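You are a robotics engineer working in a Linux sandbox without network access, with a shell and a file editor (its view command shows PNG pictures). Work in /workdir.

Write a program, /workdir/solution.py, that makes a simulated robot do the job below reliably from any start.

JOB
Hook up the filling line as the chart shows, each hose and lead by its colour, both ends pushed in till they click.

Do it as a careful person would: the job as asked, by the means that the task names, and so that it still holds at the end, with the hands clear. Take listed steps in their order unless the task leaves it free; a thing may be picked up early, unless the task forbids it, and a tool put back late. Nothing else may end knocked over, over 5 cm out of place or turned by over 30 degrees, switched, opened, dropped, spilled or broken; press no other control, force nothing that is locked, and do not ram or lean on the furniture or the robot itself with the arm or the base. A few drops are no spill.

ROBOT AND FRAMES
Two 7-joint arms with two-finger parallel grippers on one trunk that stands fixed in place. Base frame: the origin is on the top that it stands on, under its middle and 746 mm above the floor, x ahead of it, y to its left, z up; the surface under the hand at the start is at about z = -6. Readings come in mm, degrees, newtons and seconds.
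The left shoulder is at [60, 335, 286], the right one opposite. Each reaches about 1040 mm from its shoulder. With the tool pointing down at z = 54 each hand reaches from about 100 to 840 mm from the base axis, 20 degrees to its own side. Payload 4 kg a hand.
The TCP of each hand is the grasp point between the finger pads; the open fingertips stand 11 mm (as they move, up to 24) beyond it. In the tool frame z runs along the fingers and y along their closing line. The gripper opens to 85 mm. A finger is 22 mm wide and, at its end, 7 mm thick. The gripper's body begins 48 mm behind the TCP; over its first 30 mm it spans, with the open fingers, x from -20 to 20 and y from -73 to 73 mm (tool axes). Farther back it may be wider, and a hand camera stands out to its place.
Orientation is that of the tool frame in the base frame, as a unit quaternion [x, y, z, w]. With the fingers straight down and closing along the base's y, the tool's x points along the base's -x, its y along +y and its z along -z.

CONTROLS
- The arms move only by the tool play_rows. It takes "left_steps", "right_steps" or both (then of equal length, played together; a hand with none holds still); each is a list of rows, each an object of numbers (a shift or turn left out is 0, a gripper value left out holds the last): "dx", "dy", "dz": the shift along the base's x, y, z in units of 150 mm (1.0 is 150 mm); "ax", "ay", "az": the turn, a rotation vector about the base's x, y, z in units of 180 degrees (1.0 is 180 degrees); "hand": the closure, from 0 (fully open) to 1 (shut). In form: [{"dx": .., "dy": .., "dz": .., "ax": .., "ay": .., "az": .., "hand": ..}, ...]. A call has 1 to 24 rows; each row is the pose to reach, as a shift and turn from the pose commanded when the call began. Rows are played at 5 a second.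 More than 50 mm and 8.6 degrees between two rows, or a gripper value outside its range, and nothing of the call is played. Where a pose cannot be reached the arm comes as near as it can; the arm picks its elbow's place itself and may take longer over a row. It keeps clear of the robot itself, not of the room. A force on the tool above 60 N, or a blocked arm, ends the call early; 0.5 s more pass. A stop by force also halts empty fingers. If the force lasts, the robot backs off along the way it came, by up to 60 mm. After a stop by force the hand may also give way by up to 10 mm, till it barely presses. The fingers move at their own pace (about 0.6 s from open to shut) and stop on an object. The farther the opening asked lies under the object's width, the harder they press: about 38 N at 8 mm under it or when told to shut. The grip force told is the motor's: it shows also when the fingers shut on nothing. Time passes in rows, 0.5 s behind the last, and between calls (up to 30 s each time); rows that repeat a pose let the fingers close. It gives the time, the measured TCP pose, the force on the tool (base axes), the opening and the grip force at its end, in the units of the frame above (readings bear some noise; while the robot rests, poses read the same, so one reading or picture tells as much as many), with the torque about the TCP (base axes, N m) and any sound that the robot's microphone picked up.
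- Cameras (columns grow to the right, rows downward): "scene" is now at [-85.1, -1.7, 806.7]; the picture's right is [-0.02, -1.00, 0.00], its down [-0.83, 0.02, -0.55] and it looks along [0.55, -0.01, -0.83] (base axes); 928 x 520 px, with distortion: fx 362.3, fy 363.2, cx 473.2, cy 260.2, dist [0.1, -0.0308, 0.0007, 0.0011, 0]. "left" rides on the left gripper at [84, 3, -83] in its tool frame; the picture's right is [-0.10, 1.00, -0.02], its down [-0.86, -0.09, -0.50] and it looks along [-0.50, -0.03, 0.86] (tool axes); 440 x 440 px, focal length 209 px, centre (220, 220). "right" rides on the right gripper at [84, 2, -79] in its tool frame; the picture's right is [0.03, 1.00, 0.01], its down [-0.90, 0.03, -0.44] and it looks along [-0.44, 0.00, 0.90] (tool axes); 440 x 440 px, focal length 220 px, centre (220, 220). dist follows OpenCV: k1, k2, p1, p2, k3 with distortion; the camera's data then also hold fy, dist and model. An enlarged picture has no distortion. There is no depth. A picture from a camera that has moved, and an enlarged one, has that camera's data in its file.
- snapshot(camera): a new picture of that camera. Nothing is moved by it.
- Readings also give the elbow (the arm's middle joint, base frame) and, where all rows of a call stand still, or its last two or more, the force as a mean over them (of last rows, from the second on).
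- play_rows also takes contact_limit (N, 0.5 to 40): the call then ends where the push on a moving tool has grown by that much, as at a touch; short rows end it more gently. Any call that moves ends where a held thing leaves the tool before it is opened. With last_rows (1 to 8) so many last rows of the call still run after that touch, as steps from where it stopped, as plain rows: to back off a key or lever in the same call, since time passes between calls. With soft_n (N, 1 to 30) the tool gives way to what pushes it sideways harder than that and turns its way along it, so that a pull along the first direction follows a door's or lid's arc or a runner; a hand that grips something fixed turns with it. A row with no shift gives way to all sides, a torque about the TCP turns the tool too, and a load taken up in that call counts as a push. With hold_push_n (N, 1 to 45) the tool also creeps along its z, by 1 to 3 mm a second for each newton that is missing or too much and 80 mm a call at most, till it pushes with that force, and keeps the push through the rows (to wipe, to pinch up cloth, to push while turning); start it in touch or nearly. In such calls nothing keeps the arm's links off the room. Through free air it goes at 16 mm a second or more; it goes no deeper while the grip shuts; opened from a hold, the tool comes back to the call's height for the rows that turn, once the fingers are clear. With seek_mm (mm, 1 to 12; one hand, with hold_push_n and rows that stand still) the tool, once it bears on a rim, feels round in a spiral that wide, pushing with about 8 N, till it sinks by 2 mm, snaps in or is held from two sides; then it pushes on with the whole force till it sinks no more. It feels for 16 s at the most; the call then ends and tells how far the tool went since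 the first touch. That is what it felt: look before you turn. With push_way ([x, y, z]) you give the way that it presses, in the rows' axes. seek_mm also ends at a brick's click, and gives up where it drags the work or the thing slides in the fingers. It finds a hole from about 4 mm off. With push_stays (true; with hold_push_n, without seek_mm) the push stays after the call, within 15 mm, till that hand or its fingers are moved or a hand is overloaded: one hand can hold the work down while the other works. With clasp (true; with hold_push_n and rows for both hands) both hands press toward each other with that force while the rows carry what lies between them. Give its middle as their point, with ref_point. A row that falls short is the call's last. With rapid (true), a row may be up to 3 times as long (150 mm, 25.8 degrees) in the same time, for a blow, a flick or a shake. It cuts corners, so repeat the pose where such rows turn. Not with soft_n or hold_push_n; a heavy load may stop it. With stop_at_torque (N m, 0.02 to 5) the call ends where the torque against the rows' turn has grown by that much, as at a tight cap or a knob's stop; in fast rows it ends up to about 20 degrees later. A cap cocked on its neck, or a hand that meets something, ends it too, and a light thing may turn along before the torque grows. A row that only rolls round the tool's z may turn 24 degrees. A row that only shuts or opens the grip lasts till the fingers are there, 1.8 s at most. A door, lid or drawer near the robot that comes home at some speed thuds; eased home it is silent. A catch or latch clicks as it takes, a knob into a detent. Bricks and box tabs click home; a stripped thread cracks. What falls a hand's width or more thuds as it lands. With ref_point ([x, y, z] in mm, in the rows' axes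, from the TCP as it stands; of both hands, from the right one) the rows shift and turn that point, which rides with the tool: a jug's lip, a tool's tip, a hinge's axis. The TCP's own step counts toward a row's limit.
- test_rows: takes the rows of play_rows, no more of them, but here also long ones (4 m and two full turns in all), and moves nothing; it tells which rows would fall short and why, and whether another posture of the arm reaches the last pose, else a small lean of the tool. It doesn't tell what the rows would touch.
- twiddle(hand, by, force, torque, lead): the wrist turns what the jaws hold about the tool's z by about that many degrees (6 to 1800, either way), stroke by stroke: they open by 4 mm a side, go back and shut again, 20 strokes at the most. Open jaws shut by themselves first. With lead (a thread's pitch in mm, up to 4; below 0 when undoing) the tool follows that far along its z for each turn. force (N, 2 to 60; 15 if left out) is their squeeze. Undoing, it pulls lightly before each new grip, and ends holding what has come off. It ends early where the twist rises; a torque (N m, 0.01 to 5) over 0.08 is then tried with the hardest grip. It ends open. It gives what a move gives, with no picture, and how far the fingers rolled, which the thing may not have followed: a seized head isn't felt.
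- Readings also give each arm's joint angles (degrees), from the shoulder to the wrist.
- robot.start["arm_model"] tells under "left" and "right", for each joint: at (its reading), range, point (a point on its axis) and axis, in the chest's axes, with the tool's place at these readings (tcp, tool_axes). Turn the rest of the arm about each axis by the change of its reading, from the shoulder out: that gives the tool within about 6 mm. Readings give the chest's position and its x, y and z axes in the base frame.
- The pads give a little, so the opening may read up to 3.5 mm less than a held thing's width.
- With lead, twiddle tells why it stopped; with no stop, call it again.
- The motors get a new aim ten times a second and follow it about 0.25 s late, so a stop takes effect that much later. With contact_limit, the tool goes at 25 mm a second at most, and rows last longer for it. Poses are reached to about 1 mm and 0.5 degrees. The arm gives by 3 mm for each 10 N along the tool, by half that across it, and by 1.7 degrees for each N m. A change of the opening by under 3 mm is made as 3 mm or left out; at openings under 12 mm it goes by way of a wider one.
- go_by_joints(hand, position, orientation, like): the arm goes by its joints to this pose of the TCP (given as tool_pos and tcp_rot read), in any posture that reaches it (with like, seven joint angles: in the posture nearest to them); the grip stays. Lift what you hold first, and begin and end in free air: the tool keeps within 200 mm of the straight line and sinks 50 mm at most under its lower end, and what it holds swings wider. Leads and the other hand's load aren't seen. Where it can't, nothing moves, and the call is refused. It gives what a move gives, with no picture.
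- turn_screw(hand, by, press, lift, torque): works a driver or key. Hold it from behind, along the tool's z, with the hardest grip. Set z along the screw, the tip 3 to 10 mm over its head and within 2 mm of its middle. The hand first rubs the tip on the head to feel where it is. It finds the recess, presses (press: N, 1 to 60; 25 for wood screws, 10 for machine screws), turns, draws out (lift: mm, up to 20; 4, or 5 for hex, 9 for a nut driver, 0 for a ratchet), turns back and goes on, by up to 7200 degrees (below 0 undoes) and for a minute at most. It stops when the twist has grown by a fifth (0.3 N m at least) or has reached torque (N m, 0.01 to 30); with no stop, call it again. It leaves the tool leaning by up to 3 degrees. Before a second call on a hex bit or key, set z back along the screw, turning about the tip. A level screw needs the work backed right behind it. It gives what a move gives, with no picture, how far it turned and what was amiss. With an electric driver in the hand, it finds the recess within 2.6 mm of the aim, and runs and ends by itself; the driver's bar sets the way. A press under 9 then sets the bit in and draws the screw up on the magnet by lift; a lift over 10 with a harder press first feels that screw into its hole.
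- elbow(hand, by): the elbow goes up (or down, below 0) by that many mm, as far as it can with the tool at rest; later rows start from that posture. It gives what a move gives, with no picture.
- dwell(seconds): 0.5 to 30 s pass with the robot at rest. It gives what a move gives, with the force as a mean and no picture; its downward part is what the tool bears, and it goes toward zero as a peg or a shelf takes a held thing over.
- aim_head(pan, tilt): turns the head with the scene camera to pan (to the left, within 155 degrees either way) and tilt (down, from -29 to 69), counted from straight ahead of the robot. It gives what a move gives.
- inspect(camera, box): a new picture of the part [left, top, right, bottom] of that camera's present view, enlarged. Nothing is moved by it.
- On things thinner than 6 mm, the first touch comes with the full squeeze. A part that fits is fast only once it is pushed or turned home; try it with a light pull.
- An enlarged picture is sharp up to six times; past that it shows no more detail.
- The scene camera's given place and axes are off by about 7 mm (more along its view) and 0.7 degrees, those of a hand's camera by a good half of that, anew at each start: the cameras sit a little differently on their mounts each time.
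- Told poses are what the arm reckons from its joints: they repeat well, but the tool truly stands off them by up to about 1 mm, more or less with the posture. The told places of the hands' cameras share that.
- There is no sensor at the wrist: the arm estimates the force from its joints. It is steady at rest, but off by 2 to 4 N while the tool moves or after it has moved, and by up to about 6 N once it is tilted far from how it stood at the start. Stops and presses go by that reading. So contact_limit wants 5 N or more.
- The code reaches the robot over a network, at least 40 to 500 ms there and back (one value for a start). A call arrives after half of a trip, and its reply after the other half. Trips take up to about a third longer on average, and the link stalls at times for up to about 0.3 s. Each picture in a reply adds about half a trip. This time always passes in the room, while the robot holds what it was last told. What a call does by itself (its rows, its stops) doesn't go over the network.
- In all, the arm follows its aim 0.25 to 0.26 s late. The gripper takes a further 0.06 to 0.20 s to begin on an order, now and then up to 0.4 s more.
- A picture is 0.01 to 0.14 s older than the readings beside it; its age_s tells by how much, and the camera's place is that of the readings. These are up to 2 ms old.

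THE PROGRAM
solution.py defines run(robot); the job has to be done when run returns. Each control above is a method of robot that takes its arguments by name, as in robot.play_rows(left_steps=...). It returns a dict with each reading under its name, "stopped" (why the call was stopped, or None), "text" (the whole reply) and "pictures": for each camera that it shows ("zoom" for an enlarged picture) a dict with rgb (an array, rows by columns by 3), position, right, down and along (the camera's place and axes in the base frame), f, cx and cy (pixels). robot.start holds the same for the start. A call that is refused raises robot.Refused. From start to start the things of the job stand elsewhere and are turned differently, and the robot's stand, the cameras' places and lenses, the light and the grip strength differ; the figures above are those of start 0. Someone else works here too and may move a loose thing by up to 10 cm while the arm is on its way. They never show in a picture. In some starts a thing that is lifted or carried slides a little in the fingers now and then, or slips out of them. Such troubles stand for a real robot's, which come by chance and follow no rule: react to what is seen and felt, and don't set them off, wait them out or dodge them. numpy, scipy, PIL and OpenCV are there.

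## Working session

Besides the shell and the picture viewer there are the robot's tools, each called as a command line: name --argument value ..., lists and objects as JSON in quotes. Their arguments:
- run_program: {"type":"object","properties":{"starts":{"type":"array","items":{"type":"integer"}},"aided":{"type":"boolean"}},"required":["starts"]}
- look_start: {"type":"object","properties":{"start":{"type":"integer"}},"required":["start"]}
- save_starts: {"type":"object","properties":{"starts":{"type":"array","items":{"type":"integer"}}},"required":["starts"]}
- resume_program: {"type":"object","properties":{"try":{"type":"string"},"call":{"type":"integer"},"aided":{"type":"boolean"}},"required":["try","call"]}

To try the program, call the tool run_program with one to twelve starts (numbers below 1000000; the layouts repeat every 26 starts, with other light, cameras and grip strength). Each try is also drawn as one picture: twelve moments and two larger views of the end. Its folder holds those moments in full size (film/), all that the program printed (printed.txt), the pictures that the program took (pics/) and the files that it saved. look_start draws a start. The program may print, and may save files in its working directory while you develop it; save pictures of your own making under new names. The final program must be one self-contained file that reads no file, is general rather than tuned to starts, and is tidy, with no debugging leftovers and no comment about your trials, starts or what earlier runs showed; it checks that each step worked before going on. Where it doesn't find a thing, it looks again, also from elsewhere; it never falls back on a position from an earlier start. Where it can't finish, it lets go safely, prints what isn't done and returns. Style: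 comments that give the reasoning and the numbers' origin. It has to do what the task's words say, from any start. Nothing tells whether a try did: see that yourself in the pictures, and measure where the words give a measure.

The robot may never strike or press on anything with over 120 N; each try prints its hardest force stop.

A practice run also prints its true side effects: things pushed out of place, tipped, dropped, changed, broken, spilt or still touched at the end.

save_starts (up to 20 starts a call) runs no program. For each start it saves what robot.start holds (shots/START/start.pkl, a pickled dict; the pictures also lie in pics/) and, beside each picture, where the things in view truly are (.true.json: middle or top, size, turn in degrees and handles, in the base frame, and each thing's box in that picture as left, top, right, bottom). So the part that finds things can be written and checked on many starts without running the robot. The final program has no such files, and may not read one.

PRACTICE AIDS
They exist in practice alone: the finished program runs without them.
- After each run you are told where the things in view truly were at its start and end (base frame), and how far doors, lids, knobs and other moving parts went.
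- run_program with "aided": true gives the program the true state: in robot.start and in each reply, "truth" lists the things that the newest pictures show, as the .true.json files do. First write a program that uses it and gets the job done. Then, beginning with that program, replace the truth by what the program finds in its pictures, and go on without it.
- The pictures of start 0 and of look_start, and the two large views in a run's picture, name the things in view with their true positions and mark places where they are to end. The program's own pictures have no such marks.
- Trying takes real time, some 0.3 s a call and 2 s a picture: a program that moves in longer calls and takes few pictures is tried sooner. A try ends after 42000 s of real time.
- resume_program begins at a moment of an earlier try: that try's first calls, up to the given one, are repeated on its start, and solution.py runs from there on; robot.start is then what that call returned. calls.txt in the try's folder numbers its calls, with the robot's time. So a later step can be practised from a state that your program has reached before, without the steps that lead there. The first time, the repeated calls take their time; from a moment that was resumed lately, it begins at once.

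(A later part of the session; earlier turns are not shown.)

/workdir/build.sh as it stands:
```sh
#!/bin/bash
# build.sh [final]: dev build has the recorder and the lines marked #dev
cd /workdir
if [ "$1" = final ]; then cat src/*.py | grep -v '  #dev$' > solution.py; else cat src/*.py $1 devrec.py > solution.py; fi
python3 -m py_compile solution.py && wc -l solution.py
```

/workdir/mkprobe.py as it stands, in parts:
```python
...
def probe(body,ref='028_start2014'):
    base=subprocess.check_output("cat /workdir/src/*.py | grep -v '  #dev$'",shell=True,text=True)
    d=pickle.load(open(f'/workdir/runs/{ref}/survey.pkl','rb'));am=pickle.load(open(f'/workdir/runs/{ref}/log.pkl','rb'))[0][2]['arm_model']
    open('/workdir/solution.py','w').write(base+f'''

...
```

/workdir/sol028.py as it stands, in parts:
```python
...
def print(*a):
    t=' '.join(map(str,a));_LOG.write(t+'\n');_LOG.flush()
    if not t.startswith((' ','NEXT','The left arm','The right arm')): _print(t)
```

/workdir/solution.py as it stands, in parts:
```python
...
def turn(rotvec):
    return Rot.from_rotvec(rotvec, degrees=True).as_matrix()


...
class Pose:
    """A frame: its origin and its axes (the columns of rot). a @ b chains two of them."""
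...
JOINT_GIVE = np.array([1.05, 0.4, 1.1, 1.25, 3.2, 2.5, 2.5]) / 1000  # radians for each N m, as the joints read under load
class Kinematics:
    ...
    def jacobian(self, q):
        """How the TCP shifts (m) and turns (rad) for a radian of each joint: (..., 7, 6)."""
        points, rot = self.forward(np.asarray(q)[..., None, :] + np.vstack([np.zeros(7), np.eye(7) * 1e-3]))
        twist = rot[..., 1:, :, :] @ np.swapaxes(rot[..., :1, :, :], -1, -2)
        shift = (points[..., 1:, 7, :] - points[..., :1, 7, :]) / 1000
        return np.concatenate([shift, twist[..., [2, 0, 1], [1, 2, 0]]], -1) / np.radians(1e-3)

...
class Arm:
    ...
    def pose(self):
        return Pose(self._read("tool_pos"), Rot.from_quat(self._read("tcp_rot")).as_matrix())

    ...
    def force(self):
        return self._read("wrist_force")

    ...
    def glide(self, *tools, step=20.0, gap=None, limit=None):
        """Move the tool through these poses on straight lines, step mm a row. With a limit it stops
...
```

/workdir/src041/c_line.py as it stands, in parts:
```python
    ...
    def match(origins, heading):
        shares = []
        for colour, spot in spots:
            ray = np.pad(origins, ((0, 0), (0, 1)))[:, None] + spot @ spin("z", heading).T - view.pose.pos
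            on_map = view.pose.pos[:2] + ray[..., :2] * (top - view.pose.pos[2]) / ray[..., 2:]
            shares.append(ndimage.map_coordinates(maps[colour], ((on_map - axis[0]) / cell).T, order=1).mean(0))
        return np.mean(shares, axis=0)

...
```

```bash
cd /workdir && cat src/d_kin.py
```

```text
# ---------------------------------------------------------------------------------- the arms

JOINT_GIVE = np.array([1.05, 0.4, 1.1, 1.25, 3.2, 2.5, 2.5]) / 1000  # radians for each N m, as the joints read under load


class Kinematics:
    """One arm. With all joints at zero it points straight up and its axes are z, y, z, y, z, y, z."""

    def __init__(self, model, chest):
        points = np.array(model["point"] + [model["tcp"]], float) + chest
        axes = np.array(model["axis"], float)
        tool = np.array(model["tool_axes"], float).T
        for i in range(7):
            back = turn(-model["at"][i] * unit(axes[i]))
            points[i + 1:] = (points[i + 1:] - points[i]) @ back.T + points[i]
            axes[i + 1:] = axes[i + 1:] @ back.T
            tool = back @ tool
        self.sign = np.sign(axes[np.arange(7), [2, 1, 2, 1, 2, 1, 2]])
        self.root, self.links, self.tool = points[0], np.diff(points, axis=0), np.round(tool)
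        self.low, self.high = np.array(model["range"], float).T
        self.shoulder = np.array([points[0, 0], points[0, 1], points[1, 2]])
        self.upper, self.fore, self.hand = np.diff(points[1::2, 2])

    def forward(self, q):
        """The seven joints' points and the TCP (..., 8, 3), and the tool's axes."""
        q = np.asarray(q, float) * self.sign
        rot = np.eye(3)
        points = [np.broadcast_to(self.root, q.shape[:-1] + (3,))]
        for i, axis in enumerate("zyzyzyz"):
            rot = rot @ spin(axis, q[..., i])
            points.append(points[-1] + rot @ self.links[i])
        return np.stack(points, -2), rot @ self.tool

    def jacobian(self, q):
        """How the TCP shifts (m) and turns (rad) for a radian of each joint: (..., 7, 6)."""
        points, rot = self.forward(np.asarray(q)[..., None, :] + np.vstack([np.zeros(7), np.eye(7) * 1e-3]))
        twist = rot[..., 1:, :, :] @ np.swapaxes(rot[..., :1, :, :], -1, -2)
        shift = (points[..., 1:, 7, :] - points[..., :1, 7, :]) / 1000
        return np.concatenate([shift, twist[..., [2, 0, 1], [1, 2, 0]]], -1) / np.radians(1e-3)

    def strength(self, q, way):
        """How hard the tool can push that way: a wrist joint stalls at a good 8 N m."""
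        return 8.2 / abs(self.jacobian(q)[..., 4:, :3] @ way).max(-1)

    def margin(self, q):
        """How far the joint nearest to its stop is from it."""
        return np.minimum(q - self.low, self.high - q).min(-1)

    @staticmethod
    def _zyz(m, flip):
        first = np.arctan2(flip * m[:, 1, 2], flip * m[:, 0, 2])
        middle = flip * np.arccos(np.clip(m[:, 2, 2], -1, 1))
        last = np.arctan2(flip * m[:, 2, 1], -flip * m[:, 2, 0])
        return np.degrees(np.stack([first, middle, last], -1))

    def postures(self, tool):
        """All postures that put the TCP there: the elbow swung round the line from the shoulder
        to the wrist, with the shoulder and the wrist each folded either way."""
        swing, shoulder_flip, wrist_flip = (g.ravel() for g in np.meshgrid(
            np.radians(np.arange(-80, 81, 8.0)), (1.0, -1.0), (1.0, -1.0)))
        wrist = tool.pos - tool.rot[:, 2] * self.hand
        aim = np.tile(wrist, (len(swing), 1))
        # The closed form leaves out the joints' sideways offsets (13 mm); two more rounds mend that.
        for _ in range(3):
            span = length(aim - self.shoulder)
            way = (aim - self.shoulder) / span[:, None]
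            bend = np.arccos(np.clip((span ** 2 - self.upper ** 2 - self.fore ** 2)
                                     / (2 * self.upper * self.fore), -1, 1))
            lift = np.arctan2(self.fore * np.sin(bend), self.upper + self.fore * np.cos(bend))
            side = unit(np.cross([0, 0, 1.0], unit(wrist - self.shoulder)))
            up = unit(np.cross(way, side))
            out = np.cos(swing)[:, None] * up + np.sin(swing)[:, None] * np.cross(up, way)
            along = np.cos(lift)[:, None] * way + np.sin(lift)[:, None] * out
            hinge = np.cross(out, way)
            upper = np.stack([np.cross(hinge, along), hinge, along], -1)
            rest = (upper @ spin("y", np.degrees(bend))).transpose(0, 2, 1) @ tool.rot @ self.tool.T
            q = np.c_[self._zyz(upper, shoulder_flip), np.degrees(bend), self._zyz(rest, wrist_flip)] * self.sign
            miss = tool.pos - self.forward(q)[0][:, 7]
            aim += miss
        return q[(length(miss) < 2) & (self.margin(q) > 4)]


def fingertip(gap):
    """How far the fingertips stand beyond the TCP. They swing on 57 mm links: 11 open, 24 shut."""
    return np.sqrt(57.15 ** 2 - (gap / 2 - 5.4) ** 2) - 33.2


def hand_balls(gap):
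    """Balls (x, y, z, radius) in the tool's frame that cover the fingers, gripper and cameras."""
    tip, half = fingertip(gap), gap / 2
    balls = [(0, 0, -100, 44), (0, 0, -140, 48), (50, 0, -100, 24), (88, 0, -92, 30), (50, 28, -160, 32), (50, -28, -160, 32)]
    for side in (1, -1):
        balls += [(x, side * (half + 3.5), tip - z, 4) for x in (-7, 7) for z in (4, 22)]
        balls += [(0, side * y, z, 17) for y, z in np.linspace((half + 17, tip - 52), (56, -69), 3)]  # the linkage
        balls += [(0, side * 20, -62, 21)]
    return np.array(balls, float)


def finger_solids(gap):
    """The corners of the fingers' parts in the tool's frame, to mask them in the hand's pictures."""
    tip, half = fingertip(gap), gap / 2
    parts = [(13, [(half - 1.5, tip + 2.5), (half + 10, tip + 2.5), (half - 1.5, tip - 40), (half + 15, tip - 40)]),
             (22, [(half - 1, tip - 35), (half + 18, tip - 35), (half + 36, tip - 50), (78, -75), (0, -75)]),
             (22, [(0, -46), (45, -46), (45, -75), (0, -75)])]
    return [np.array([(x, side * y, z) for x in (-wide, wide) for y, z in outline], float)
            for wide, outline in parts for side in (1, -1)]


def to_segment(points, a, b):
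    share = np.clip(((points - a) * (b - a)).sum(-1) / np.maximum(((b - a) ** 2).sum(-1), 1e-9), 0, 1)
    return length(points - a - share[..., None] * (b - a))


def winding_way(first, last, targets, share):
    """A way through a cramped place, or None: from both ends, ways grow toward the targets and
    toward each other till two meet. share tells how much of a straight piece is clear."""
    trees = [[first]], [[last]]
    for n, target in enumerate(targets):
        for tree in trees[n % 2], trees[1 - n % 2]:
            way = tree[length([way[-1] for way in tree] - target).argmin()]
            gone = share(way[-1], target)
            target = way[-1] + gone * (target - way[-1])
            tree.append(way + [target])
        if gone == 1:
            short, rest = [first], trees[0][-1][1:] + trees[1][-1][-2::-1]
            while rest:
                skip = max([0] + [k for k, q in enumerate(rest) if share(short[-1], q) == 1])
                short, rest = short + [rest[skip]], rest[skip + 1:]
            return short
    return None


# The head's mast as capsules (end, end, radius): its foot with the turning plate, and its pole.
MAST = [(np.array([0, 0, 0.0]), np.array([0, 0, 90.0]), 56), (np.array([-40, 0, 105.0]), np.array([50, 0, 105.0]), 30),
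        (np.array([-10, 0, 110.0]), np.array([-100, 0, 800.0]), 30)]
# An arm folded over its own column, with the shoulder and the wrist each turned in one of three ways.
PARKED = np.array([(*shoulder, 72.0, *wrist, 0) for shoulder in ((0, -24, 0), (155, 24, 160), (-155, 24, -160))
                   for wrist in ((0, 103), (158, -103), (-158, -103))])
PAD_HALF = 11.0  # half a finger's width
FREE_HEIGHT = 100.0  # the TCP travels at least so high over the bench, clear of all cords


class Arm:
    """One arm: its readings, its planning and its moves."""

    def __init__(self, rig, name):
        start = rig.robot.start
        self.rig, self.name = rig, name
        self.kin = Kinematics(start["arm_model"][name], np.array(start["chest position"]))
        self.aim = self.pose  # the commanded pose, from which rows count
        self.lens = View(start["pictures"][name])
        self.mount = self.pose.inverse() @ self.lens.told
        self.mount_error = Pose(np.zeros(3))  # the camera's true place, in the frame of its told one

    def _read(self, what):
        return np.array(self.rig.readings[f"{self.name}_{what}"], float)

    @property
    def pose(self):
        return Pose(self._read("tool_pos"), Rot.from_quat(self._read("tcp_rot")).as_matrix())

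    @property
    def joints(self):
        return self._read("joint angles")

    @property
    def force(self):
        return self._read("wrist_force")

    @property
    def gap(self):
        return float(self._read("finger_gap"))

    @property
    def other(self):
        return self.rig.arms[HANDS[1 - HANDS.index(self.name)]]

    @property
    def parked(self):
        """The posture in which it is parked, or would be from here."""
        here = self.joints
        nearest = np.append(PARKED[length(PARKED - here).argmin(), :6], np.clip(here[6], -155, 155))
        return nearest if abs(nearest - here).max() > 12 else here

    def capsules(self, q=None):
        """Column, shoulder, upper arm, forearm and hand as they stand, or in that posture: (end, end, radius)."""
        p = self.kin.forward(self.joints if q is None else q)[0]
        foot = np.append(self.kin.shoulder[:2], 0.0)
        return [(foot, p[1], 50), (p[1], p[1], 72), (p[1], p[3], 58), (p[3], p[5], 58), (p[5], p[6], 58), (p[6], p[7], 100)]

    # --- planning

    def clearance(self, q, gap, others=None):
        """Free room round the arm's links and round its hand, for each posture, with the other arm
        as it stands or in that posture."""
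        p, rot = self.kin.forward(q)
        balls = hand_balls(gap)
        hand = p[:, 7, None] + np.einsum("nij,kj->nki", rot, balls[:, :3])
        links = np.stack([p[:, a] + s * (p[:, b] - p[:, a]) for a, b, shares in (
            (1, 3, (0.4, 0.6, 0.8, 1.0)), (3, 5, (0.25, 0.5, 0.75, 1.0)), (5, 6, (0.35, 0.7))) for s in shares], 1)
        points = np.concatenate([links, hand], 1)
        # The links are 45 mm in radius and up to 70 over a joint; 10 more allow for the elbow's drift.
        radii = np.concatenate([[58, 58, 62, 78, 60, 55, 55, 66, 52, 50], balls[:, 3]])
        room = np.minimum(self.rig.room_distance(points), points[..., 2] - self.rig.bench + 3)  # a fingertip may touch the bench
        for a, b, radius in MAST + self.other.capsules(others):
            room = np.minimum(room, to_segment(points, a, b) - radius - 10)
        own = [(a, b, r) for a, b, r in self.capsules()[:2]] + [(p[:, 1, None], p[:, 3, None], 50)]
        for a, b, radius in own:
            room[:, 7:] = np.minimum(room[:, 7:], to_segment(points[:, 7:], a, b) - radius - 10)
        room -= radii
        return room[:, :10].min(1), room[:, 10:].min(1)

    def options(self, tool, gap):
        """The clear postures for a pose, with a cost for being near a stop, a singularity or a thing."""
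        q = self.kin.postures(tool)
        q = q[(q[:, 3] > 16) & (abs(q[:, 5]) > 8)]
        if not len(q):
            return q, np.zeros(0)
        links, hand = self.clearance(q, gap, self.other.parked)  # one arm is parked before the other works
        cost = (3 * ramp(self.kin.margin(q), 18, 4) ** 2 + 2 * ramp(abs(q[:, 5]), 25, 8) ** 2
                + 2 * ramp(q[:, 3], 45, 16) ** 2 + 3 * ramp(links, 50, 0) ** 2)
        clear = (links > 0) & (hand > 0)
        return q[clear], cost[clear]

    def plan(self, tools, gap, from_here=False, push=None):
        """The cheapest smooth run of postures through these poses as (cost, postures), or None.
        The cost is roughly in seconds. With from_here, the first follows smoothly on the present one.
        push is a force that the last should be able to give."""
        last, total, steps = self.joints[None], np.zeros(1), []
        for tool in tools:
            q, cost = self.options(tool, gap)
            if not len(q):
                return None
            change = abs(q[:, None] - last[None])
            through = total + change.max(-1) / 40 + length(change) / 60
            if steps or from_here:
                through = through + np.where(change.max(-1) > 45, np.inf, (change.max(-1) / 30) ** 2)
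            last, total = q, through.min(1) + cost * 4 / (len(tools) + 3)
            if not np.isfinite(total).any():
                return None
            steps.append((q, through.argmin(1)))
        if push is not None:
            total = total + 2 * np.maximum(length(push) - self.kin.strength(last, unit(push)), 0)
        k, run = total.argmin(), []
        for q, came_from in reversed(steps):
            run.insert(0, q[k])
            k = came_from[k]
        return total.min(), run

    def _route(self, goal, may_be_straight):
        """A short, clear way to a posture, straight in the joints or by way of others; None if none
        is found. Each call gives another."""
        here, rng = self.joints, self.rig.rng
        ends = np.array([here, goal])
        floor = min(self.rig.bench + FREE_HEIGHT, *(self.kin.forward(ends)[0][:, 7, 2] - 5))
        at_ends = np.array(self.clearance(ends, self.gap))[:, None]

        def share(a, b):
            """How much of the way from a to b is clear: by 5 mm for the links and 12 for the hand,
            less only near an end that is itself tighter."""
            q = np.linspace(a, b, int(abs(b - a).max() / 2.5) + 2)
            least = np.minimum((at_ends - 1 + length(q[:, None] - ends) / 5).min(-1), [[5], [12]])
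            clear = (self.kin.forward(q)[0][:, 7, 2] >= floor) & (self.clearance(q, self.gap) >= least).all(0)
            return 1 if clear.all() else max(clear.argmin() - 2, 0) / len(q)

        if may_be_straight and share(here, goal) == 1:
            return [here, goal]
        vias = here + rng.uniform(0, 1, (1200, 1)) * (goal - here) + rng.uniform(5, 50, (1200, 1)) * rng.normal(size=(1200, 7))
        vias[::2, 1] *= rng.uniform(0.4, 1, 600)  # there is more room with the shoulder raised
        vias = np.clip(vias, self.kin.low + 12, self.kin.high - 6)
        few = vias[:300]
        firsts, lasts = few[[share(here, via) == 1 for via in few]], few[[share(via, goal) == 1 for via in few]]
        between = length(firsts[:, None] - lasts)
        total = length(firsts - here)[:, None] + between + 15 * (between > 0) + length(goal - lasts)
        for i, j in zip(*np.unravel_index(np.argsort(total, axis=None)[:600], total.shape)):
            if share(firsts[i], lasts[j]) == 1:
                return [here, firsts[i], lasts[j], goal] if between[i, j] else [here, firsts[i], goal]
        return winding_way(here, goal, vias, share)

    # --- moving

    def _by_joints(self, q, tool=None):
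        if tool is None:
            points, rot = self.kin.forward(q)
            tool = Pose(points[7], rot)
        reply = self.rig.call("go_by_joints", hand=self.name, position=tool.pos.tolist(),
                              orientation=Rot.from_matrix(tool.rot).as_quat().tolist(), like=q.tolist())
        self.aim = self.pose if reply["stopped"] else tool
        if reply["stopped"]:
            raise Trouble(f"the {self.name} arm was stopped: {reply['stopped']}")

    def _legs(self, a, b):
        """Postures from a to b, so close that the robot keeps to the checked way (the last joint only
        rolls the tool). It refuses a leg on which the tool, or the wrist behind a level hand, sinks by 50 mm."""
        points, rot = self.kin.forward(np.linspace(a, b, 9))
        wrist, tool = points[:, 5, 2], points[:, 7, 2]
        sinks = max(min(tool[0], tool[-1]) - tool.min(), (wrist[0] - wrist[-1] - max(tool[0] - tool[-1], 0)) * (rot[-1, 2, 2] > -0.3))
        count = int(np.ceil(max(abs(b - a)[:6].max() / 50, abs(b - a)[6] / 120, sinks / 40)))
        if count < 2:
            return [b]
        stops = np.linspace(a, b, count + 1)
        return [q for ends in zip(stops, stops[1:]) for q in self._legs(*ends)]

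    def travel(self, goal, tool=None):
        """Go to a posture through free air."""
        for attempt in range(6):
            way = self._route(goal, attempt == 0)
            if way is None:
                continue
            try:
                for q in [q for ends in zip(way, way[1:]) for q in self._legs(*ends)][:-1]:
                    self._by_joints(q)
                self._by_joints(goal, tool)
                return
            except self.rig.robot.Refused as refusal:
                print(f"The {self.name} arm tries another way: {refusal}")
        raise Trouble(f"the {self.name} arm finds no clear way")

    def go(self, tool):
        """Go to a pose through free air; False if no clear posture reaches it."""
        plan = self.plan([tool], self.gap)
        if plan:
            self.travel(plan[1][0], tool)
        return plan is not None

    def brace(self, tools, push):
        """With the tool at rest, swing the elbow to where the arm can go on through these poses and
        then give that push: two wrist joints have to share it."""
        plan = self.plan([self.aim] * 4 + tools, self.gap, from_here=True, push=push)
        for q in plan[1][:4] if plan else []:
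            if abs(q - self.joints).max() > 7:
                self._by_joints(q, self.aim)

    def glide(self, *tools, step=20.0, gap=None, limit=None):
        """Move the tool through these poses on straight lines, step mm a row. With a limit it stops
        where it meets that force. True if it got to the end."""
        poses, last = [], self.aim
        for tool in tools:
            shift, rotvec = tool.pos - last.pos, turn_vector(tool.rot @ last.rot.T)
            count = int(np.ceil(max(length(shift) / step, length(rotvec) / 6.0, 0.1)))
            poses += [Pose(last.pos + s * shift, turn(s * rotvec) @ last.rot) for s in np.arange(1, count + 1) / count]
            last = tool
        for first in range(0, len(poses), 24):
            part, rows = poses[first:first + 24], []
            for pose in part:
                numbers = np.r_[(pose.pos - self.aim.pos) / 150, turn_vector(pose.rot @ self.aim.rot.T) / 180]
                rows.append(dict(zip(("dx", "dy", "dz", "ax", "ay", "az"), numbers.tolist())))
                if gap is not None:
                    rows[-1]["hand"] = float(np.clip(1 - gap / 85, 0, 1))
            guard = {} if limit is None else {"contact_limit": limit}
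            if self.rig.call("play_rows", **{f"{self.name}_steps": rows}, **guard)["stopped"]:
                self.aim = self.pose
                return False
            self.aim = part[-1]
        return True

    def settle(self, tool, limit=None):
        """Reach a pose closely: the arm stops up to 1 mm off its aim, so aim past by what is missing."""
        if not self.glide(tool, limit=limit):
            return False
        for _ in range(4):
            lack, twist = tool.pos - self.pose.pos, turn_vector(tool.rot @ self.pose.rot.T)
            if length(lack) < 0.2 and length(twist) < 0.3 or length(self.aim.pos + lack - tool.pos) > 4:
                break
            self.glide(Pose(self.aim.pos + lack, turn(twist) @ self.aim.rot))
        return True

    def set_gap(self, gap):
        if gap == 0 or abs(self.gap - gap) > 2.5:
            self.glide(self.aim, self.aim, gap=gap)

    def rise(self):
        """Up out of the cords, slowly, if it can be to 200 mm, where no hooked-up one reaches the fingers.
        A cord round a finger clings while it is taut: so draw back from the sockets, and give way to a pull."""
        if self.aim.pos[2] > self.rig.bench + FREE_HEIGHT:
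            return
        x, _, z = self.rig.line.into(self.aim.pos)
        back, inward = min(-70 - x, 0) * self.rig.line.ahead, unit((self.kin.shoulder - self.aim.pos) * (1, 1, 0))
        over = self.aim.shifted((FREE_HEIGHT - z) * UP)
        ways = [[over, over.shifted(back + 25 * UP), over.shifted(back + higher * UP + nearer * inward)]
                for higher, nearer in ((100, 0), (100, 70), (60, 100))]
        way = next((way for way in ways if self.plan(way, self.gap, from_here=True)), [over.shifted(25 * UP)])
        print("  rise", self.name, self.rig.line.into(self.aim.pos).round(), (way[-1].pos - over.pos).round())  #dev
        for limit in (8, 8, 8, 12, 20, 35):
            if self.glide(*(tool for tool in way[:-1] if tool.pos[2] > self.aim.pos[2]), way[-1], limit=limit):
                return
            slackened = self.aim.shifted(25 * unit(self.force))
            if length(self.force) > 5 and len(self.options(slackened, self.gap)[0]):  # a free hand may read 5 N
                self.glide(slackened, limit=8)

    def park(self):
        """Fold the arm over its own column: there it hides nothing and is out of the other's way."""
        if abs(self.parked - self.joints).any():
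            self.rise()
            self.travel(self.parked)


class Rig:
    """The robot: its newest readings, what it heard, its cameras and the room round it."""

    def __init__(self, robot):
        self.robot, self.readings, self.heard = robot, dict(robot.start), ""
        self.arms = {name: Arm(self, name) for name in HANDS}
        self.head = View(robot.start["pictures"]["scene"])
        self.line, self.rng = None, np.random.default_rng(0)
        self.plugged = {}  # socket's number: whether its plug is known to be home

    def call(self, control, **arguments):
        reply = getattr(self.robot, control)(**arguments)
        self.readings.update(reply)
        self.heard += str(reply.get("heard") or "")
        return reply

    @property
    def bench(self):
        return 0.0 if self.line is None else self.line.pos[2]

    def room_distance(self, points):
        """From these points to the nearest device, or plug that sits in one."""
        if self.line is None:
            return np.full(points.shape[:-1], 1e3)
        local = self.line.into(points)
        return np.min([distance_to_line(local)] + [to_segment(local, SOCKET_PLACES[k], SOCKET_PLACES[k] - (30, 0, 0)) - 8
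                                                   for k in self.plugged], 0)

    def look(self, camera, points=None, margin=0.0):
        """A new picture; with points, enlarged to hold them and so many mm round them."""
        arm = self.arms.get(camera)
        if points is None:
            view = View(self.call("snapshot", camera=camera)["pictures"][camera])
            if arm is None:
                self.head = view
        else:
            lens = self.head if arm is None else arm.lens
            if arm is not None:
                lens.pose = arm.pose @ arm.mount @ arm.mount_error
            points = np.atleast_2d(points)
            uv, pad = lens.project(points), margin * lens.pixels_per_mm(points)[:, None]
            low, high = np.clip((uv - pad).min(0), 0, lens.size), np.clip((uv + pad).max(0), 0, lens.size)
            half = np.maximum((high - low) / 2, lens.size / 12)  # past six times it gets no sharper
            middle = np.clip((low + high) / 2, half, lens.size - half)
            box = np.round(np.r_[middle - half, middle + half]).astype(int).tolist()
            view = View(self.call("inspect", camera=camera, box=box)["pictures"]["zoom"])
        if arm is not None:
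            view.pose = view.told @ arm.mount_error
        self._mask_robot(view, arm)
        return view

    def _mask_robot(self, view, own):
        """Mark where the robot shows, for its white arms and black fingers look like the leads."""
        solids, capsules = [], list(MAST)
        for arm in self.arms.values():
            capsules += arm.capsules()[:3] if arm is own else arm.capsules()
            x, y, _ = arm.kin.shoulder
            solids.append(np.array([(x + a, y + b, self.bench) for a in (-62, 62) for b in (-62, 62)]))  # its foot plate
        if own is not None:
            solids += [own.pose.out(corners) for corners in finger_solids(own.gap)]
        for corners in solids:
            if view.pose.into(corners)[:, 2].min() > 5:
                cv2.fillConvexPoly(view.hidden, cv2.convexHull(view.project(corners).astype(np.int32)), 1)
        ball = unit(np.array([p for p in itertools.product((-1, 0, 1), repeat=3) if any(p)]))
        for a, b, radius in capsules:
            for centre in np.linspace(a, b, int(2 * length(b - a) / radius) + 1):
                corners = centre + 1.08 * radius * ball
                if view.pose.into(corners)[:, 2].min() > 60:
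                    cv2.fillConvexPoly(view.hidden, cv2.convexHull(view.project(corners).astype(np.int32)), 1)
```

```bash
cd /workdir && cat > t51.py <<'E'
import glob,re
n=0;tot=0
for d in sorted(glob.glob('runs/0[2-4]*_start*/log.txt')):
    cur=None;st={}
    for l in open(d):
        m=re.match(r'\s+(HOOK|AGAIN) (\w+) ([A-Z]+ [A-Z]+)',l)
        if m: cur=m.group(3);st.setdefault(cur,{'click':False,'n':0,'j':[],'push':[]});hand=m.group(2)
        if l.startswith('  push') and cur:
            st[cur]['n']+=1;st[cur]['click']|='!' in l;st[cur]['push'].append(hand+' '+l.strip()[-95:])
        if l.startswith('  standout'): last=l.strip()[9:]
        m=re.match(r'\s+JUDGE ([A-Z]+ [A-Z]+) (\w+)',l)
        if m and m.group(1) in st: st[m.group(1)]['j'].append((m.group(2),last))
    for k,s in st.items():
        tot+=s['n']>0
        if s['n'] and not s['click'] and s['j']:
            n+=1;print(d[5:-8],k);[print('     ',p) for p in s['push']];[print('        ',j) for j in s['j']]
print(n,tot)
E
python3 t51.py | tail -90
```

```text
020_start10 URN OUT
      right .7:6 -7.5:8 -7.3:11 -6.5:13 -3.4:13 -3.4:15 -3.3:18 -2.5:20 -2.2:22 -2.0:24 -2.0:27 [-0.1 -1. ]
      right -1.4:0 -1.3:3 -1.4:7 -1.5:9 -1.6:12 -1.5:14 -1.5:16 -1.5:18 -1.5:20 -1.4:22 -1.3:25 [-0.9  1.1]
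      right 1.2:2 -1.1:5 -1.2:7 -1.2:10 -1.2:12 -1.3:15 -1.2:17 -1.2:19 -1.2:22 -1.3:25 -1.3:26 [-0.1  0.8]
         ('False', '[-1.9  0.1  0.5] h0.2 r0.7 1.0')
         ('False', '[ 0.7  0.  -0.1] h0.8 r-0.9 0.75')
         ('False', '[ 1.8  1.3 -0.1] h0.7 r-0.8 0.74')
         ('False', '[-2.3 -0.  -0.3] h-0.7 r-1.6 0.89')
         ('False', '[-2.5  0.2 -0.2] h-0.9 r-1.3 0.76')
         ('False', '[-2.1  0.2 -0.2] h-0.8 r-1.4 0.83')
041_start6020 URN OUT
      left 4 -5.2:17 -5.3:20 -4.8:20 -4.2:23 -4.2:24 -3.7:24+5 -0.7:19+10 -0.7:22+10 3.9:18+15 [-2.5  3.1]
      right .9:17 -2.9:20 -2.9:24 -2.9:26 -2.8:26+5 -2.8:25+10 -2.7:25+15 -2.6:24+20 -2.3:25+25 [-0.9 -0.3]
         ('False', '[ 1.5 -0.9 -0.1] h-0.5 r-0.3 0.5')
         ('True', '[-0.1  0.1 -0. ] h1.0 r-0.3 0.55')
         ('True', '[-1.6  1.3 -0.6] h1.6 r-2.6 0.74')
         ('True', '[-0.9  0.3 -0.6] h2.7 r-2.8 0.73')
2 1167
```

```bash
cd /workdir && cat mkprobe.py mkres.py devrec.py; python3 - <<'E'
import pickle,numpy as np
log=pickle.load(open('/workdir/runs/041_start6020/log.pkl','rb'))
for i in list(range(72,84))+list(range(90,114)):
    n,a,r=log[i]
    h='right' if i>88 else 'left'
    rows=a.get(h+'_steps')
    print(i,n,len(rows) if rows else '',round(r['t'],1) if 't' in r else '',r.get('stopped'),r.get('heard'),r.get(h+'_tool_pos'),r.get(h+'_wrist_force'),r.get(h+'_finger_gap'))
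E
grep -n "HARDEST_PUSH\|USUAL_PUSH" src/*.py | head -20
```

```text
import pickle,sys,numpy as np,subprocess
def probe(body,ref='028_start2014'):
    base=subprocess.check_output("cat /workdir/src/*.py | grep -v '  #dev$'",shell=True,text=True)
    d=pickle.load(open(f'/workdir/runs/{ref}/survey.pkl','rb'));am=pickle.load(open(f'/workdir/runs/{ref}/log.pkl','rb'))[0][2]['arm_model']
    open('/workdir/solution.py','w').write(base+f'''

def run(robot):
    st=robot.start
    st.setdefault("arm_model",{am!r})
    st["pictures"]={{c:robot.snapshot(camera=c)["pictures"][c] for c in ("left","right","scene")}}
    job=Job(robot);rig=job.rig
    rig.line=Pose.aimed({np.array(d['line'][0]).tolist()},{float(d['line'][1])})
    r=rig.arms["right"];l=rig.arms["left"]
    def tell(a,what=""): print(what,rig.line.into(a.pose.pos).round(),(a.force@rig.line.rot).round(),round(a.gap),rig.heard[-30:])
'''+body)
import pickle,sys,numpy as np,subprocess
run=sys.argv[1];plugged=eval(sys.argv[2]);att=eval(sys.argv[3]) if len(sys.argv)>3 else {}
d=pickle.load(open(f'/workdir/runs/{run}/survey.pkl','rb'));am=pickle.load(open(f'/workdir/runs/{run}/log.pkl','rb'))[0][2]['arm_model']
open('/workdir/res_.py','w').write(f'''

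def _fd(self):
    self.rig.line=Pose.aimed({np.array(d['line'][0]).tolist()},{float(d['line'][1])})
    for n,m in { {n:(np.array(m[0]).tolist(),np.array(m[1]).tolist()) for n,m in d['mounts'].items()} !r}.items(): self.rig.arms[n].mount_error=Pose(*m)
    self.rig.plugged={{k:True for k in {list(plugged)}}};self.attempts.update({att})
    self.wiring={{'red':[0,1],'yellow':[2,3],'blue':[4,8],'green':[5,9],'white':[6,10],'black':[7,11]}};save_survey(self.rig)
Job.find_devices=_fd;Job.find_wiring=lambda s:None
_run0=run
def run(robot):
    st=robot.start
    st.setdefault("arm_model",{am!r});REC.log[0][2]['arm_model']=st['arm_model']
    st["pictures"]={{c:robot.snapshot(camera=c)["pictures"][c] for c in ("left","right","scene")}}
    _run0(robot)
''')
subprocess.run('./build.sh res_.py',shell=True)


# ---- dev recorder
import pickle as _pk, time as _time
class _Rec:
    def __init__(s,r):
        s._r=r;s.start=r.start;s.Refused=r.Refused;s.log=[];s._add('start',{},r.start);s.wall={}
    def _add(s,n,a,rep):
        d={k:v for k,v in rep.items() if k not in('pictures','text')}
        d['pictures']={c:{k:v for k,v in p.items() if k!='rgb'} for c,p in rep.get('pictures',{}).items()}
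        s.log.append((n,a,d))
    def __getattr__(s,n):
        def f(**a):
            t=_time.time()
            try: rep=getattr(s._r,n)(**a)
            except s.Refused:
                l=[r for _,_,r in s.log if 'left_joint angles' in r][-1]
                print('  REFUSED',n,a.get('hand'),l['left_joint angles'],l['right_joint angles'],np.round(a.get('like',0),1).tolist());raise
            s._add(n,a,rep)
            if rep.get('stopped') or rep.get('heard') not in (None,'','snap'): print('  STOP',len(s.log)-1,str(rep.get('stopped'))[:90],rep.get('heard'))
            w=s.wall.setdefault(n,[0,0]);w[0]+=1;w[1]=round(w[1]+_time.time()-t,1)
            return rep
        return f
_inner=run
def run(robot):
    global REC
    REC=_Rec(robot);t=_time.time();np.set_printoptions(precision=2,suppress=True,linewidth=170)
    try:_inner(REC)
    except Exception:
        import traceback;print('CRASH',traceback.format_exc()[-420:]);raise SystemExit(1)
    finally:
        _pk.dump(REC.log,open('log.pkl','wb'));print(' wall',round(_time.time()-t),REC.wall)
PUSHES=[]
def P(p): return f"{p.pos.round(1)} h{p.heading:.1f} r{p.rise:.1f}"
def save_survey(rig):
    _pk.dump(dict(line=(rig.line.pos,rig.line.heading),mounts={a.name:(a.mount_error.pos,a.mount_error.rot) for a in rig.arms.values()}),open('survey.pkl','wb'))
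def save_map(m,found):
    im=np.clip(m.ratio*120,0,255).astype(np.uint8)[...,::-1].copy();im[~m.shown]//=2
    Q=lambda p:tuple(np.round(((m.line.into(p)[:2]-(m.FAR,m.RIGHT))/m.CELL)[::-1]).astype(int).tolist())
    for s in found: cv2.arrowedLine(im,Q(s.pose.out([-29,0,0])),Q(s.pose.out([25,0,0])),(255,0,255),1,tipLength=0.2);cv2.circle(im,Q(s.path[-1]),2,(255,255,0),-1)
    cv2.imwrite('map%03d.jpg'%(len(REC.log)-1),im[::-1,::-1])
def describe(move,rig):
    cost,move=move.cost,move.hold
    z=move.grip.rot[:,2];e=rig.line.inverse()@move.way[-1]@move.grip;h=rig.line.inverse()@move.handle
    return "at %s h%.0f lean %.0f roll %.0f endroll %.0f open %.0f slide %.0f cost %.1f to %s"%(h.pos.round(),h.heading,np.degrees(np.arcsin(z[0])),np.degrees(np.arcsin(move.grip.rot[2,1])),np.degrees(np.arcsin(e.rot[2,1])),move.opening,move.slide,cost,rig.line.into(move.way[-4 if len(move.way)>4 else -1].pos)[:2].round())
def final_picture(job):
    _pk.dump(PUSHES,open('pushes.pkl','wb'))
    cv2.imwrite('final.png',job.rig.look('scene',job.rig.line.out([(20,60,60),(20,-720,60),(-200,60,0),(-200,-720,0)])).rgb[:,:,::-1])
_print=print
_LOG=open('log.txt','w')
def print(*a):
    t=' '.join(map(str,a));_LOG.write(t+'\n');_LOG.flush()
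    if not t.startswith((' ','NEXT','The left arm','The right arm')): _print(t)
72 play_rows 1 114.6 None None [810.1, -89.2, 54.6] [0.7, 26.7, 1.5] 16.4
73 play_rows 7 116.6 None None [809.9, -89.7, 55.0] [0.6, 26.5, 0.4] 16.4
74 play_rows 9 118.9 None None [809.4, -92.8, 56.1] [0.9, 21.5, 3.4] 16.4
75 play_rows 1 119.7 None None [809.4, -92.8, 56.1] [0.4, 24.5, 3.9] 16.4
76 play_rows 11 122.5 None None [809.1, -97.4, 56.8] [4.2, 20.0, 1.1] 16.4
77 play_rows 4 123.8 None None [809.0, -97.5, 56.7] [-1.0, 2.2, 4.4] 16.4
78 inspect   None None None None None
79 play_rows 2 125.2 None None [809.2, -97.6, 55.6] [-1.4, 0.2, 2.2] 26.1
80 inspect   None None None None None
81 play_rows 9 132.6 None None [807.4, -50.3, 191.0] [1.6, 0.4, 2.3] 26.1
82 go_by_joints  135.2 None None [608.9, 97.5, 523.2] [-1.6, 0.1, 2.8] 26.1
83 go_by_joints  137.7 None None [256.9, 216.4, 625.8] [0.0, 0.7, 3.4] 26.1
90 play_rows 1 150.4 None None [810.5, -73.5, 53.2] [1.5, 1.5, -0.8] 25.7
91 play_rows 1 151.1 None None [810.8, -73.8, 52.3] [1.7, 1.5, 0.3] 25.7
92 play_rows 1 151.9 None None [811.2, -73.4, 54.0] [1.0, 0.4, -2.5] 25.7
93 play_rows 2 153.2 None None [810.7, -72.7, 52.7] [0.6, 0.8, -0.9] 9.4
94 play_rows 1 154.0 None None [810.4, -72.7, 52.6] [0.5, 4.9, 0.1] 9.4
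95 play_rows 1 154.8 None None [810.3, -72.7, 52.6] [-0.4, 6.9, 0.1] 9.4
96 play_rows 1 155.5 None None [810.5, -72.8, 52.9] [1.1, 10.0, 0.4] 9.4
97 play_rows 1 156.3 None None [810.5, -72.6, 52.8] [-0.5, 10.7, 0.4] 9.4
98 play_rows 1 157.0 None None [810.3, -72.7, 52.9] [0.4, 13.8, 0.3] 9.4
99 play_rows 1 157.8 None None [810.3, -72.7, 52.9] [1.0, 16.1, 0.4] 9.4
100 play_rows 1 158.6 None None [810.3, -72.7, 52.9] [-0.5, 18.2, 0.2] 9.4
101 play_rows 1 159.3 None None [810.4, -72.7, 52.9] [1.3, 21.2, -0.1] 9.4
102 play_rows 1 160.1 None None [810.3, -72.7, 52.8] [0.9, 24.5, -0.6] 9.4
103 play_rows 1 160.8 None None [810.2, -72.7, 52.9] [1.6, 27.0, -0.5] 9.4
104 play_rows 7 162.8 None None [810.2, -72.8, 52.9] [2.0, 27.1, -0.5] 9.4
105 play_rows 9 165.2 None None [810.0, -72.8, 52.7] [1.2, 25.4, 0.3] 9.4
106 play_rows 11 167.9 None None [810.0, -72.9, 52.7] [0.9, 25.5, -0.6] 9.4
107 play_rows 13 171.1 None None [810.0, -73.0, 52.7] [-0.1, 25.2, -1.3] 9.4
108 play_rows 15 174.6 None None [809.9, -73.3, 52.6] [0.0, 26.1, -1.4] 9.4
109 play_rows 4 176.0 None None [809.9, -73.2, 52.6] [1.4, 2.4, -1.6] 9.4
110 play_rows 2 177.2 None None [809.8, -74.3, 53.2] [2.6, 0.6, -0.3] 26.1
111 inspect   None None None None None
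112 play_rows 8 183.8 None None [808.9, -50.3, 192.0] [2.8, -1.3, -3.3] 26.1
113 go_by_joints  186.4 None None [619.4, -254.6, 502.2] [3.5, 0.2, -1.1] 26.1
src/i_move.py:7:USUAL_PUSH, HARDEST_PUSH = 34.0, 47.0  # most plugs click at under 30 N; no push fit takes over 45
src/i_move.py:110:    return cheapest_move(rig.arms.values(), choices, USUAL_PUSH * rig.line.ahead)
src/j_plug.py:52:        if along + surge > (HARDEST_PUSH if depth > -mouth else 13) or depth > overrun:
src/j_plug.py:126:    return HARDEST_PUSH if clicked else force
src/k_job.py:301:            arm.brace(hold.tools[-3:], USUAL_PUSH * socket.ahead)
src/k_job.py:308:        self.judge(arm, colour, k, HARDEST_PUSH if clicked else 0.0)
src/k_job.py:316:        firm, standout = force > USUAL_PUSH - 4, measure_standout(arm, colour, socket)
src/k_job.py:318:            self.rig.plugged[k] = firm and standout < (2.3 if force > HARDEST_PUSH - 4 else 1.3)
src/k_job.py:338:                                             for penalty, grip in grips], HARDEST_PUSH * socket.ahead)
src/k_job.py:355:                self.judge(arm, self.colour_of(k), k, HARDEST_PUSH if self.rig.plugged.get(k) else 0.0)
```

```bash
cd /workdir && cat src/i_move.py
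```

```text
# ------------------------------------------------------------------- planning grasps and carries

FINGER = 7.0  # a fingertip's thickness
PINCH = Pose([-5 - PAD_HALF, 0, 0])  # the middle of the pads on a plug
CARRY_HEIGHT = 75.0  # of a carried plug: the fingertips then pass 15 mm over those in their sockets
BARE = 12.0  # so many mm2 of clutter are only blur
USUAL_PUSH, HARDEST_PUSH = 34.0, 47.0  # most plugs click at under 30 N; no push fit takes over 45
BOW = 160.0  # a hooked-up cord hangs out at most so far before the devices
SWEEP = 34.0  # an opening that takes a cord together with those beside it
HOVER, LOOK = 28.0, 110.0  # heights over the grasp for the last and the first look at a plug


class Hold(namedtuple("Hold", "handle radius grip opening slide way")):
    """A way to take and move something. handle: its frame; grip: the tool in that frame; slide: how
    far ahead of the grasp the fingers come down; way: the handle's later poses."""

    @property
    def grasp(self):
        return self.handle @ self.grip

    @property
    def tools(self):
        return [pose @ self.grip for pose in self.way]

    def over(self, height):
        """The tool that high over where it comes down, drawn up in the plane of its pads."""
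        across = self.grasp.rot[:, 1]
        return self.grasp.shifted(self.slide * unit(self.handle.ahead * (1, 1, 0)) + height * unit(UP - across * across[2]))


Move = namedtuple("Move", "cost arm posture hold")


def grip_frame(radius, lean, roll, opening):
    """The tool in a plug's frame. It leans back, so that its body clears the devices and its camera
    looks over the plug at the socket. The fingers stay 5 mm behind the front and 1 mm over the bench."""
    rot = spin("x", roll) @ spin("y", -lean) @ FINGERS_DOWN
    lean, tilt = np.radians([lean, abs(roll)])
    depth = (radius - min(1.0, radius / 5) - (opening / 2 + FINGER) * np.sin(tilt)) / np.cos(tilt)
    tips = spin("x", roll) @ [-5 - PAD_HALF * np.cos(lean), 0, PAD_HALF * np.sin(lean) - depth]
    return Pose(tips - rot[:, 2] * fingertip(2 * radius), rot)


def cheapest_move(arms, choices, push=None):
    """The best of the choices (penalty, hold) that an arm can do, or None."""
    best, barred = None, set()
    for penalty, hold in sorted(choices, key=lambda choice: choice[0]):
        if best is not None and penalty + 3 > best.cost:
            break
        for arm in arms:
            if (arm, hold[:5]) in barred or not all(len(arm.options(tool, hold.opening)[0]) for tool in (hold.grasp, hold.over(0))):
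                barred.add((arm, hold[:5]))
            elif len(arm.options(hold.tools[-1], hold.opening)[0]):
                plan = arm.plan([hold.over(LOOK), hold.over(HOVER), hold.grasp] + hold.tools, hold.opening, push=push)
                if plan and (best is None or plan[0] / 3 + penalty < best.cost):
                    best = Move(plan[0] / 3 + penalty, arm, plan[1][0], hold)
    return best


def carry_way(line, plug, k, swing, detour, roll):
    """A plug's poses from the bench into socket k: up, across to a place that far before the socket
    while it turns by swing, then forward and down. It turns about its cord, so as not to pull on it."""
    start = line.inverse() @ plug
    way = [Pose([*start.pos[:2], CARRY_HEIGHT], start.rot)]
    first, last = start.out(KNEE), KNEE + (-detour, SOCKETS[k].y, 0)
    for s in np.linspace(0, 1, int(max(length(last - first) / 70, abs(swing) / 25)) + 2):
        knee = Pose.aimed(last + (first - last) * (1 - s) ** 1.5, s * swing - swing, (1 - s) * start.rise, s * roll)
        x, y, _ = knee.out(-KNEE)
        way.append(Pose([min(x, -detour), y, CARRY_HEIGHT], knee.rot))
    way += [Pose.aimed(SOCKET_PLACES[k] + (x, 0, z), 0, 0, roll) for x, z in ((-34, CARRY_HEIGHT - SOCKET_HEIGHT), (-34, 0), (0, 0))]
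    way = [line @ pose for pose in way]
    for pose in way[:-4]:  # far out, the arm reaches that high only with its wrist drawn back
        pose.rot = turn(15 * ramp(length(pose.pos), 550, 750) * unit(np.cross(pose.pos, UP))) @ pose.rot
    return way


def landings(bench, colour, handle, radius, bold):
    """Where the fingers can come down on the bare bench, as (penalty, opening, slide). If a cord lies
    beside the handle, they come down ahead of it or behind it and shove the cord off as they slide
    to their place. With bold, the least cluttered place will do where none is bare."""
    wide, narrow = 2 * radius + 12, 2 * radius + 6

    def clutter(opening, slide):
        outside = opening / 2 + FINGER + (5 if opening == wide else 1.5)  # wide only where there is room to spare
        snagged = any(length(place - (handle @ PINCH).out([slide, 0, 0])) < 8 and opening >= width for place, width in bench.snags)
        return bench.clutter(colour, handle, slide - 29, slide - 2, radius + 1.5, outside) + 500 * snagged

    if clutter(narrow, 0) < BARE:
        return [(penalty, opening, 0) for penalty, opening in enumerate((wide, narrow)) if clutter(opening, 0) < BARE]
    areas = {slide: clutter(narrow, slide) for slide in range(-42, 61, 6)}
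    nearest = [min((slide for slide in areas if slide * way > 0 and areas[slide] < BARE), key=abs, default=None) for way in (1, -1)]
    found = [(2 + abs(slide) / 12, narrow, slide + 2 * np.sign(slide)) for slide in nearest if slide is not None]
    if bold:
        found.append((12, narrow, min(areas, key=lambda slide: areas[slide] + abs(slide))))
    return found


def plan_hookup(rig, colour, plug, places, k, swing, anchor):
    """How to take a plug and bring it to socket k. places: its landings; anchor: where its cord is fast, if it is."""
    radius, choices = SHAPES[colour].body, []
    slack = 0.92 * SHAPES[colour].reach - 40  # up to this span between its knees the cord isn't taut
    for roll, end_roll, (rank, detour) in itertools.product((0, -8, 8), (0, -15, 15, -30, 30), enumerate((120, 70, 180))):
        way = carry_way(rig.line, plug, k, swing, detour, end_roll - roll)
        spans = [0 if anchor is None else length(pose.out(KNEE) - anchor) for pose in way]
        if spans[-4] < slack and max(spans) < max(slack, spans[0] + 5):
            for (penalty, opening, slide), (lean, dislike) in itertools.product(places, ((10, 0), (20, 2), (30, 4), (5, 4))):
                if not roll or opening == places[-1][1]:
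                    penalty += dislike + abs(roll) / 2 + abs(end_roll) / 7 + 1.5 * rank
                    choices.append((penalty, Hold(plug, radius, grip_frame(radius, lean, roll, opening), opening, slide, way)))
    return cheapest_move(rig.arms.values(), choices, USUAL_PUSH * rig.line.ahead)


def awkwardness(rig, bench, colour, plug, k):
    """How bad a place is for a loose plug that belongs in socket k: near the devices, other cords
    or the robot's feet, or too far for the arm that reaches that socket."""
    x, y, _ = rig.line.into(plug.pos)
    feet = np.array([arm.kin.shoulder[:2] for arm in rig.arms.values()])
    wrist, socket = plug.out([-70, 0, 0])[:2], rig.line.out(SOCKET_PLACES[k])[:2]  # the wrist reaches out 730 mm
    stretch = (ramp(length(wrist - feet), 620, 940) + ramp(length(socket - feet), 780, 1100)).min()
    to_feet = min(*length(plug.pos[:2] - feet), length(plug.pos[:2]))
    return (10 * ramp(-x, 110, 30) + 5 * ramp(bench.clutter(colour, plug, -50, 20, 0, 35), 0, 300)
            + 10 * ramp(to_feet, 210, 90) + 15 * stretch + 100 * (x < -430 or not -900 < y < 230))


def plan_tow(rig, bench, seen, k, swing, anchor, among_bows, traps, rng):
    """How to draw a plug that can't be taken as it lies to a better place: by its body, with the
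    hand at any slant, or else by its cord. Among the bows of other cords it is lifted over
    them, or from under them (traps) drawn out backward by its cord. A cord that lies nowhere alone
    is swept up with its neighbours. With rng, the choice varies."""
    colour, plug, shape = seen.colour, seen.pose, SHAPES[seen.colour]
    middle = plug @ PINCH
    spots = [(0, middle, shape.body, (0, -10, 10, -17, 17, -24, 24))]
    spots += [(5 * n + 20, Pose.aimed(seen.path[n], bearing(seen.path[n - 3] - seen.path[n + 3])), shape.cord, [0])
              for n in (4, 8, 13, 20, 28, 36) if n + 3 < len(seen.path)]
    spots = [spot for spot in spots if all(spot[0] > seen.under[other] + 40 for other in traps)]
    first = 0 if rng is None or not spots else rng.integers(len(spots))
    for bold, (slack, spot, radius, rolls) in itertools.product([False] if traps else [False, True], spots[first:] + spots[:first]):
        goals = []
        for heading, distance in itertools.product(range(0, 360, 30), (60, 100, 150)):
            shift = distance * spin("z", heading)[:, 0]
            span, new_span = (0, 0) if anchor is None else length([spot.pos - anchor, spot.pos + shift - anchor])
            # A plug goes along with the first 60 mm of its cord, and trails after a farther part.
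            trail = middle.pos - spot.pos - shift * (slack > 60)
            if new_span < max(shape.reach - slack - 15, span - 3) and (slack <= 60 or length(trail) > slack + 45):
                twist = 0 if slack else np.clip(swing, -30, 30)
                ends = Pose.aimed(spot.pos + shift + unit(trail) * slack, bearing(trail) if slack else plug.heading + twist)
                springing = max(span - new_span, 0) / distance  # a cord that is bent toward its fast end springs back
                cost = awkwardness(rig, bench, colour, ends @ PINCH.inverse(), k) + distance / 100 + 3 * springing
                cost += 10 * len(traps) * ramp(-rig.line.into(ends.pos)[0], BOW + 20, 60)
                goals.append((cost + (0 if rng is None else rng.uniform(0, 4)), shift, twist))
        choices = []
        for facing in (0, 180):
            to_handle = Pose.aimed([0, 0, 0], facing) @ PINCH.inverse()
            handle = spot @ to_handle
            places = [place for place in landings(bench, colour, handle, max(radius, 5), bold) if not slack or place[2] == 0]
            if bold and slack:
                places = [(0, SWEEP, 0)]
            for (penalty, opening, slide), lean, roll in itertools.product(places, (0, 20, 35), rolls):
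                grip, balls = grip_frame(radius, lean, roll, opening), hand_balls(opening)
                # The last look may move the grasp by some mm, so the hand wants room to spare.
                room = (rig.room_distance((handle @ grip).out(balls[:, :3])) - balls[:, 3]).min()
                penalty += lean / 20 + abs(roll) * opening / 100 + 8 * ramp(room, 10, 0)
                stages = (((0, 55), (0.5, 55), (1, 55), (1, 1)) if among_bows and not slack else  # (share of the way, lift)
                          ((0.15, 0 if roll else 18), (0.5, 18), (1, 18), (1, 1)))
                for cost, shift, twist in sorted(goals, key=lambda goal: goal[0])[:5]:
                    way = [Pose.aimed([*(spot.pos + s * shift)[:2], rig.bench + radius + lift], spot.heading + s * twist)
                           @ to_handle for s, lift in stages]
                    choices.append((penalty + cost, Hold(handle, radius, grip, opening, slide, way)))
        move = cheapest_move(rig.arms.values(), choices)
        if move:
            return move
    return None
```

```bash
cd /workdir && cp solution.py sol041dev.py && cat > p1.py <<'E'
from mkprobe import probe
probe('''
    a=r;axis=rig.line.ahead;base=a.aim;p0=a.pose.pos
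    jac=a.kin.jacobian(a.joints)
    give=(jac.T*JOINT_GIVE@jac)[:,:3]*np.repeat([1000,np.degrees(1)],3)[:,None]
    print(give@axis)
    for F in (20,26,30,34,38,42,46,50):
        s=F*give@axis
        ok=a.glide(Pose(base.pos+s[:3],turn(s[3:])@base.rot),step=5)
        print(F,ok,rig.readings["stopped"],((a.pose.pos-p0)@rig.line.rot).round(1),(a.force@rig.line.rot).round(),rig.heard)
        if not ok: print(rig.readings["text"][:600]);break
''','041_start6020')
E
python3 p1.py
```

```text
(no output)
```

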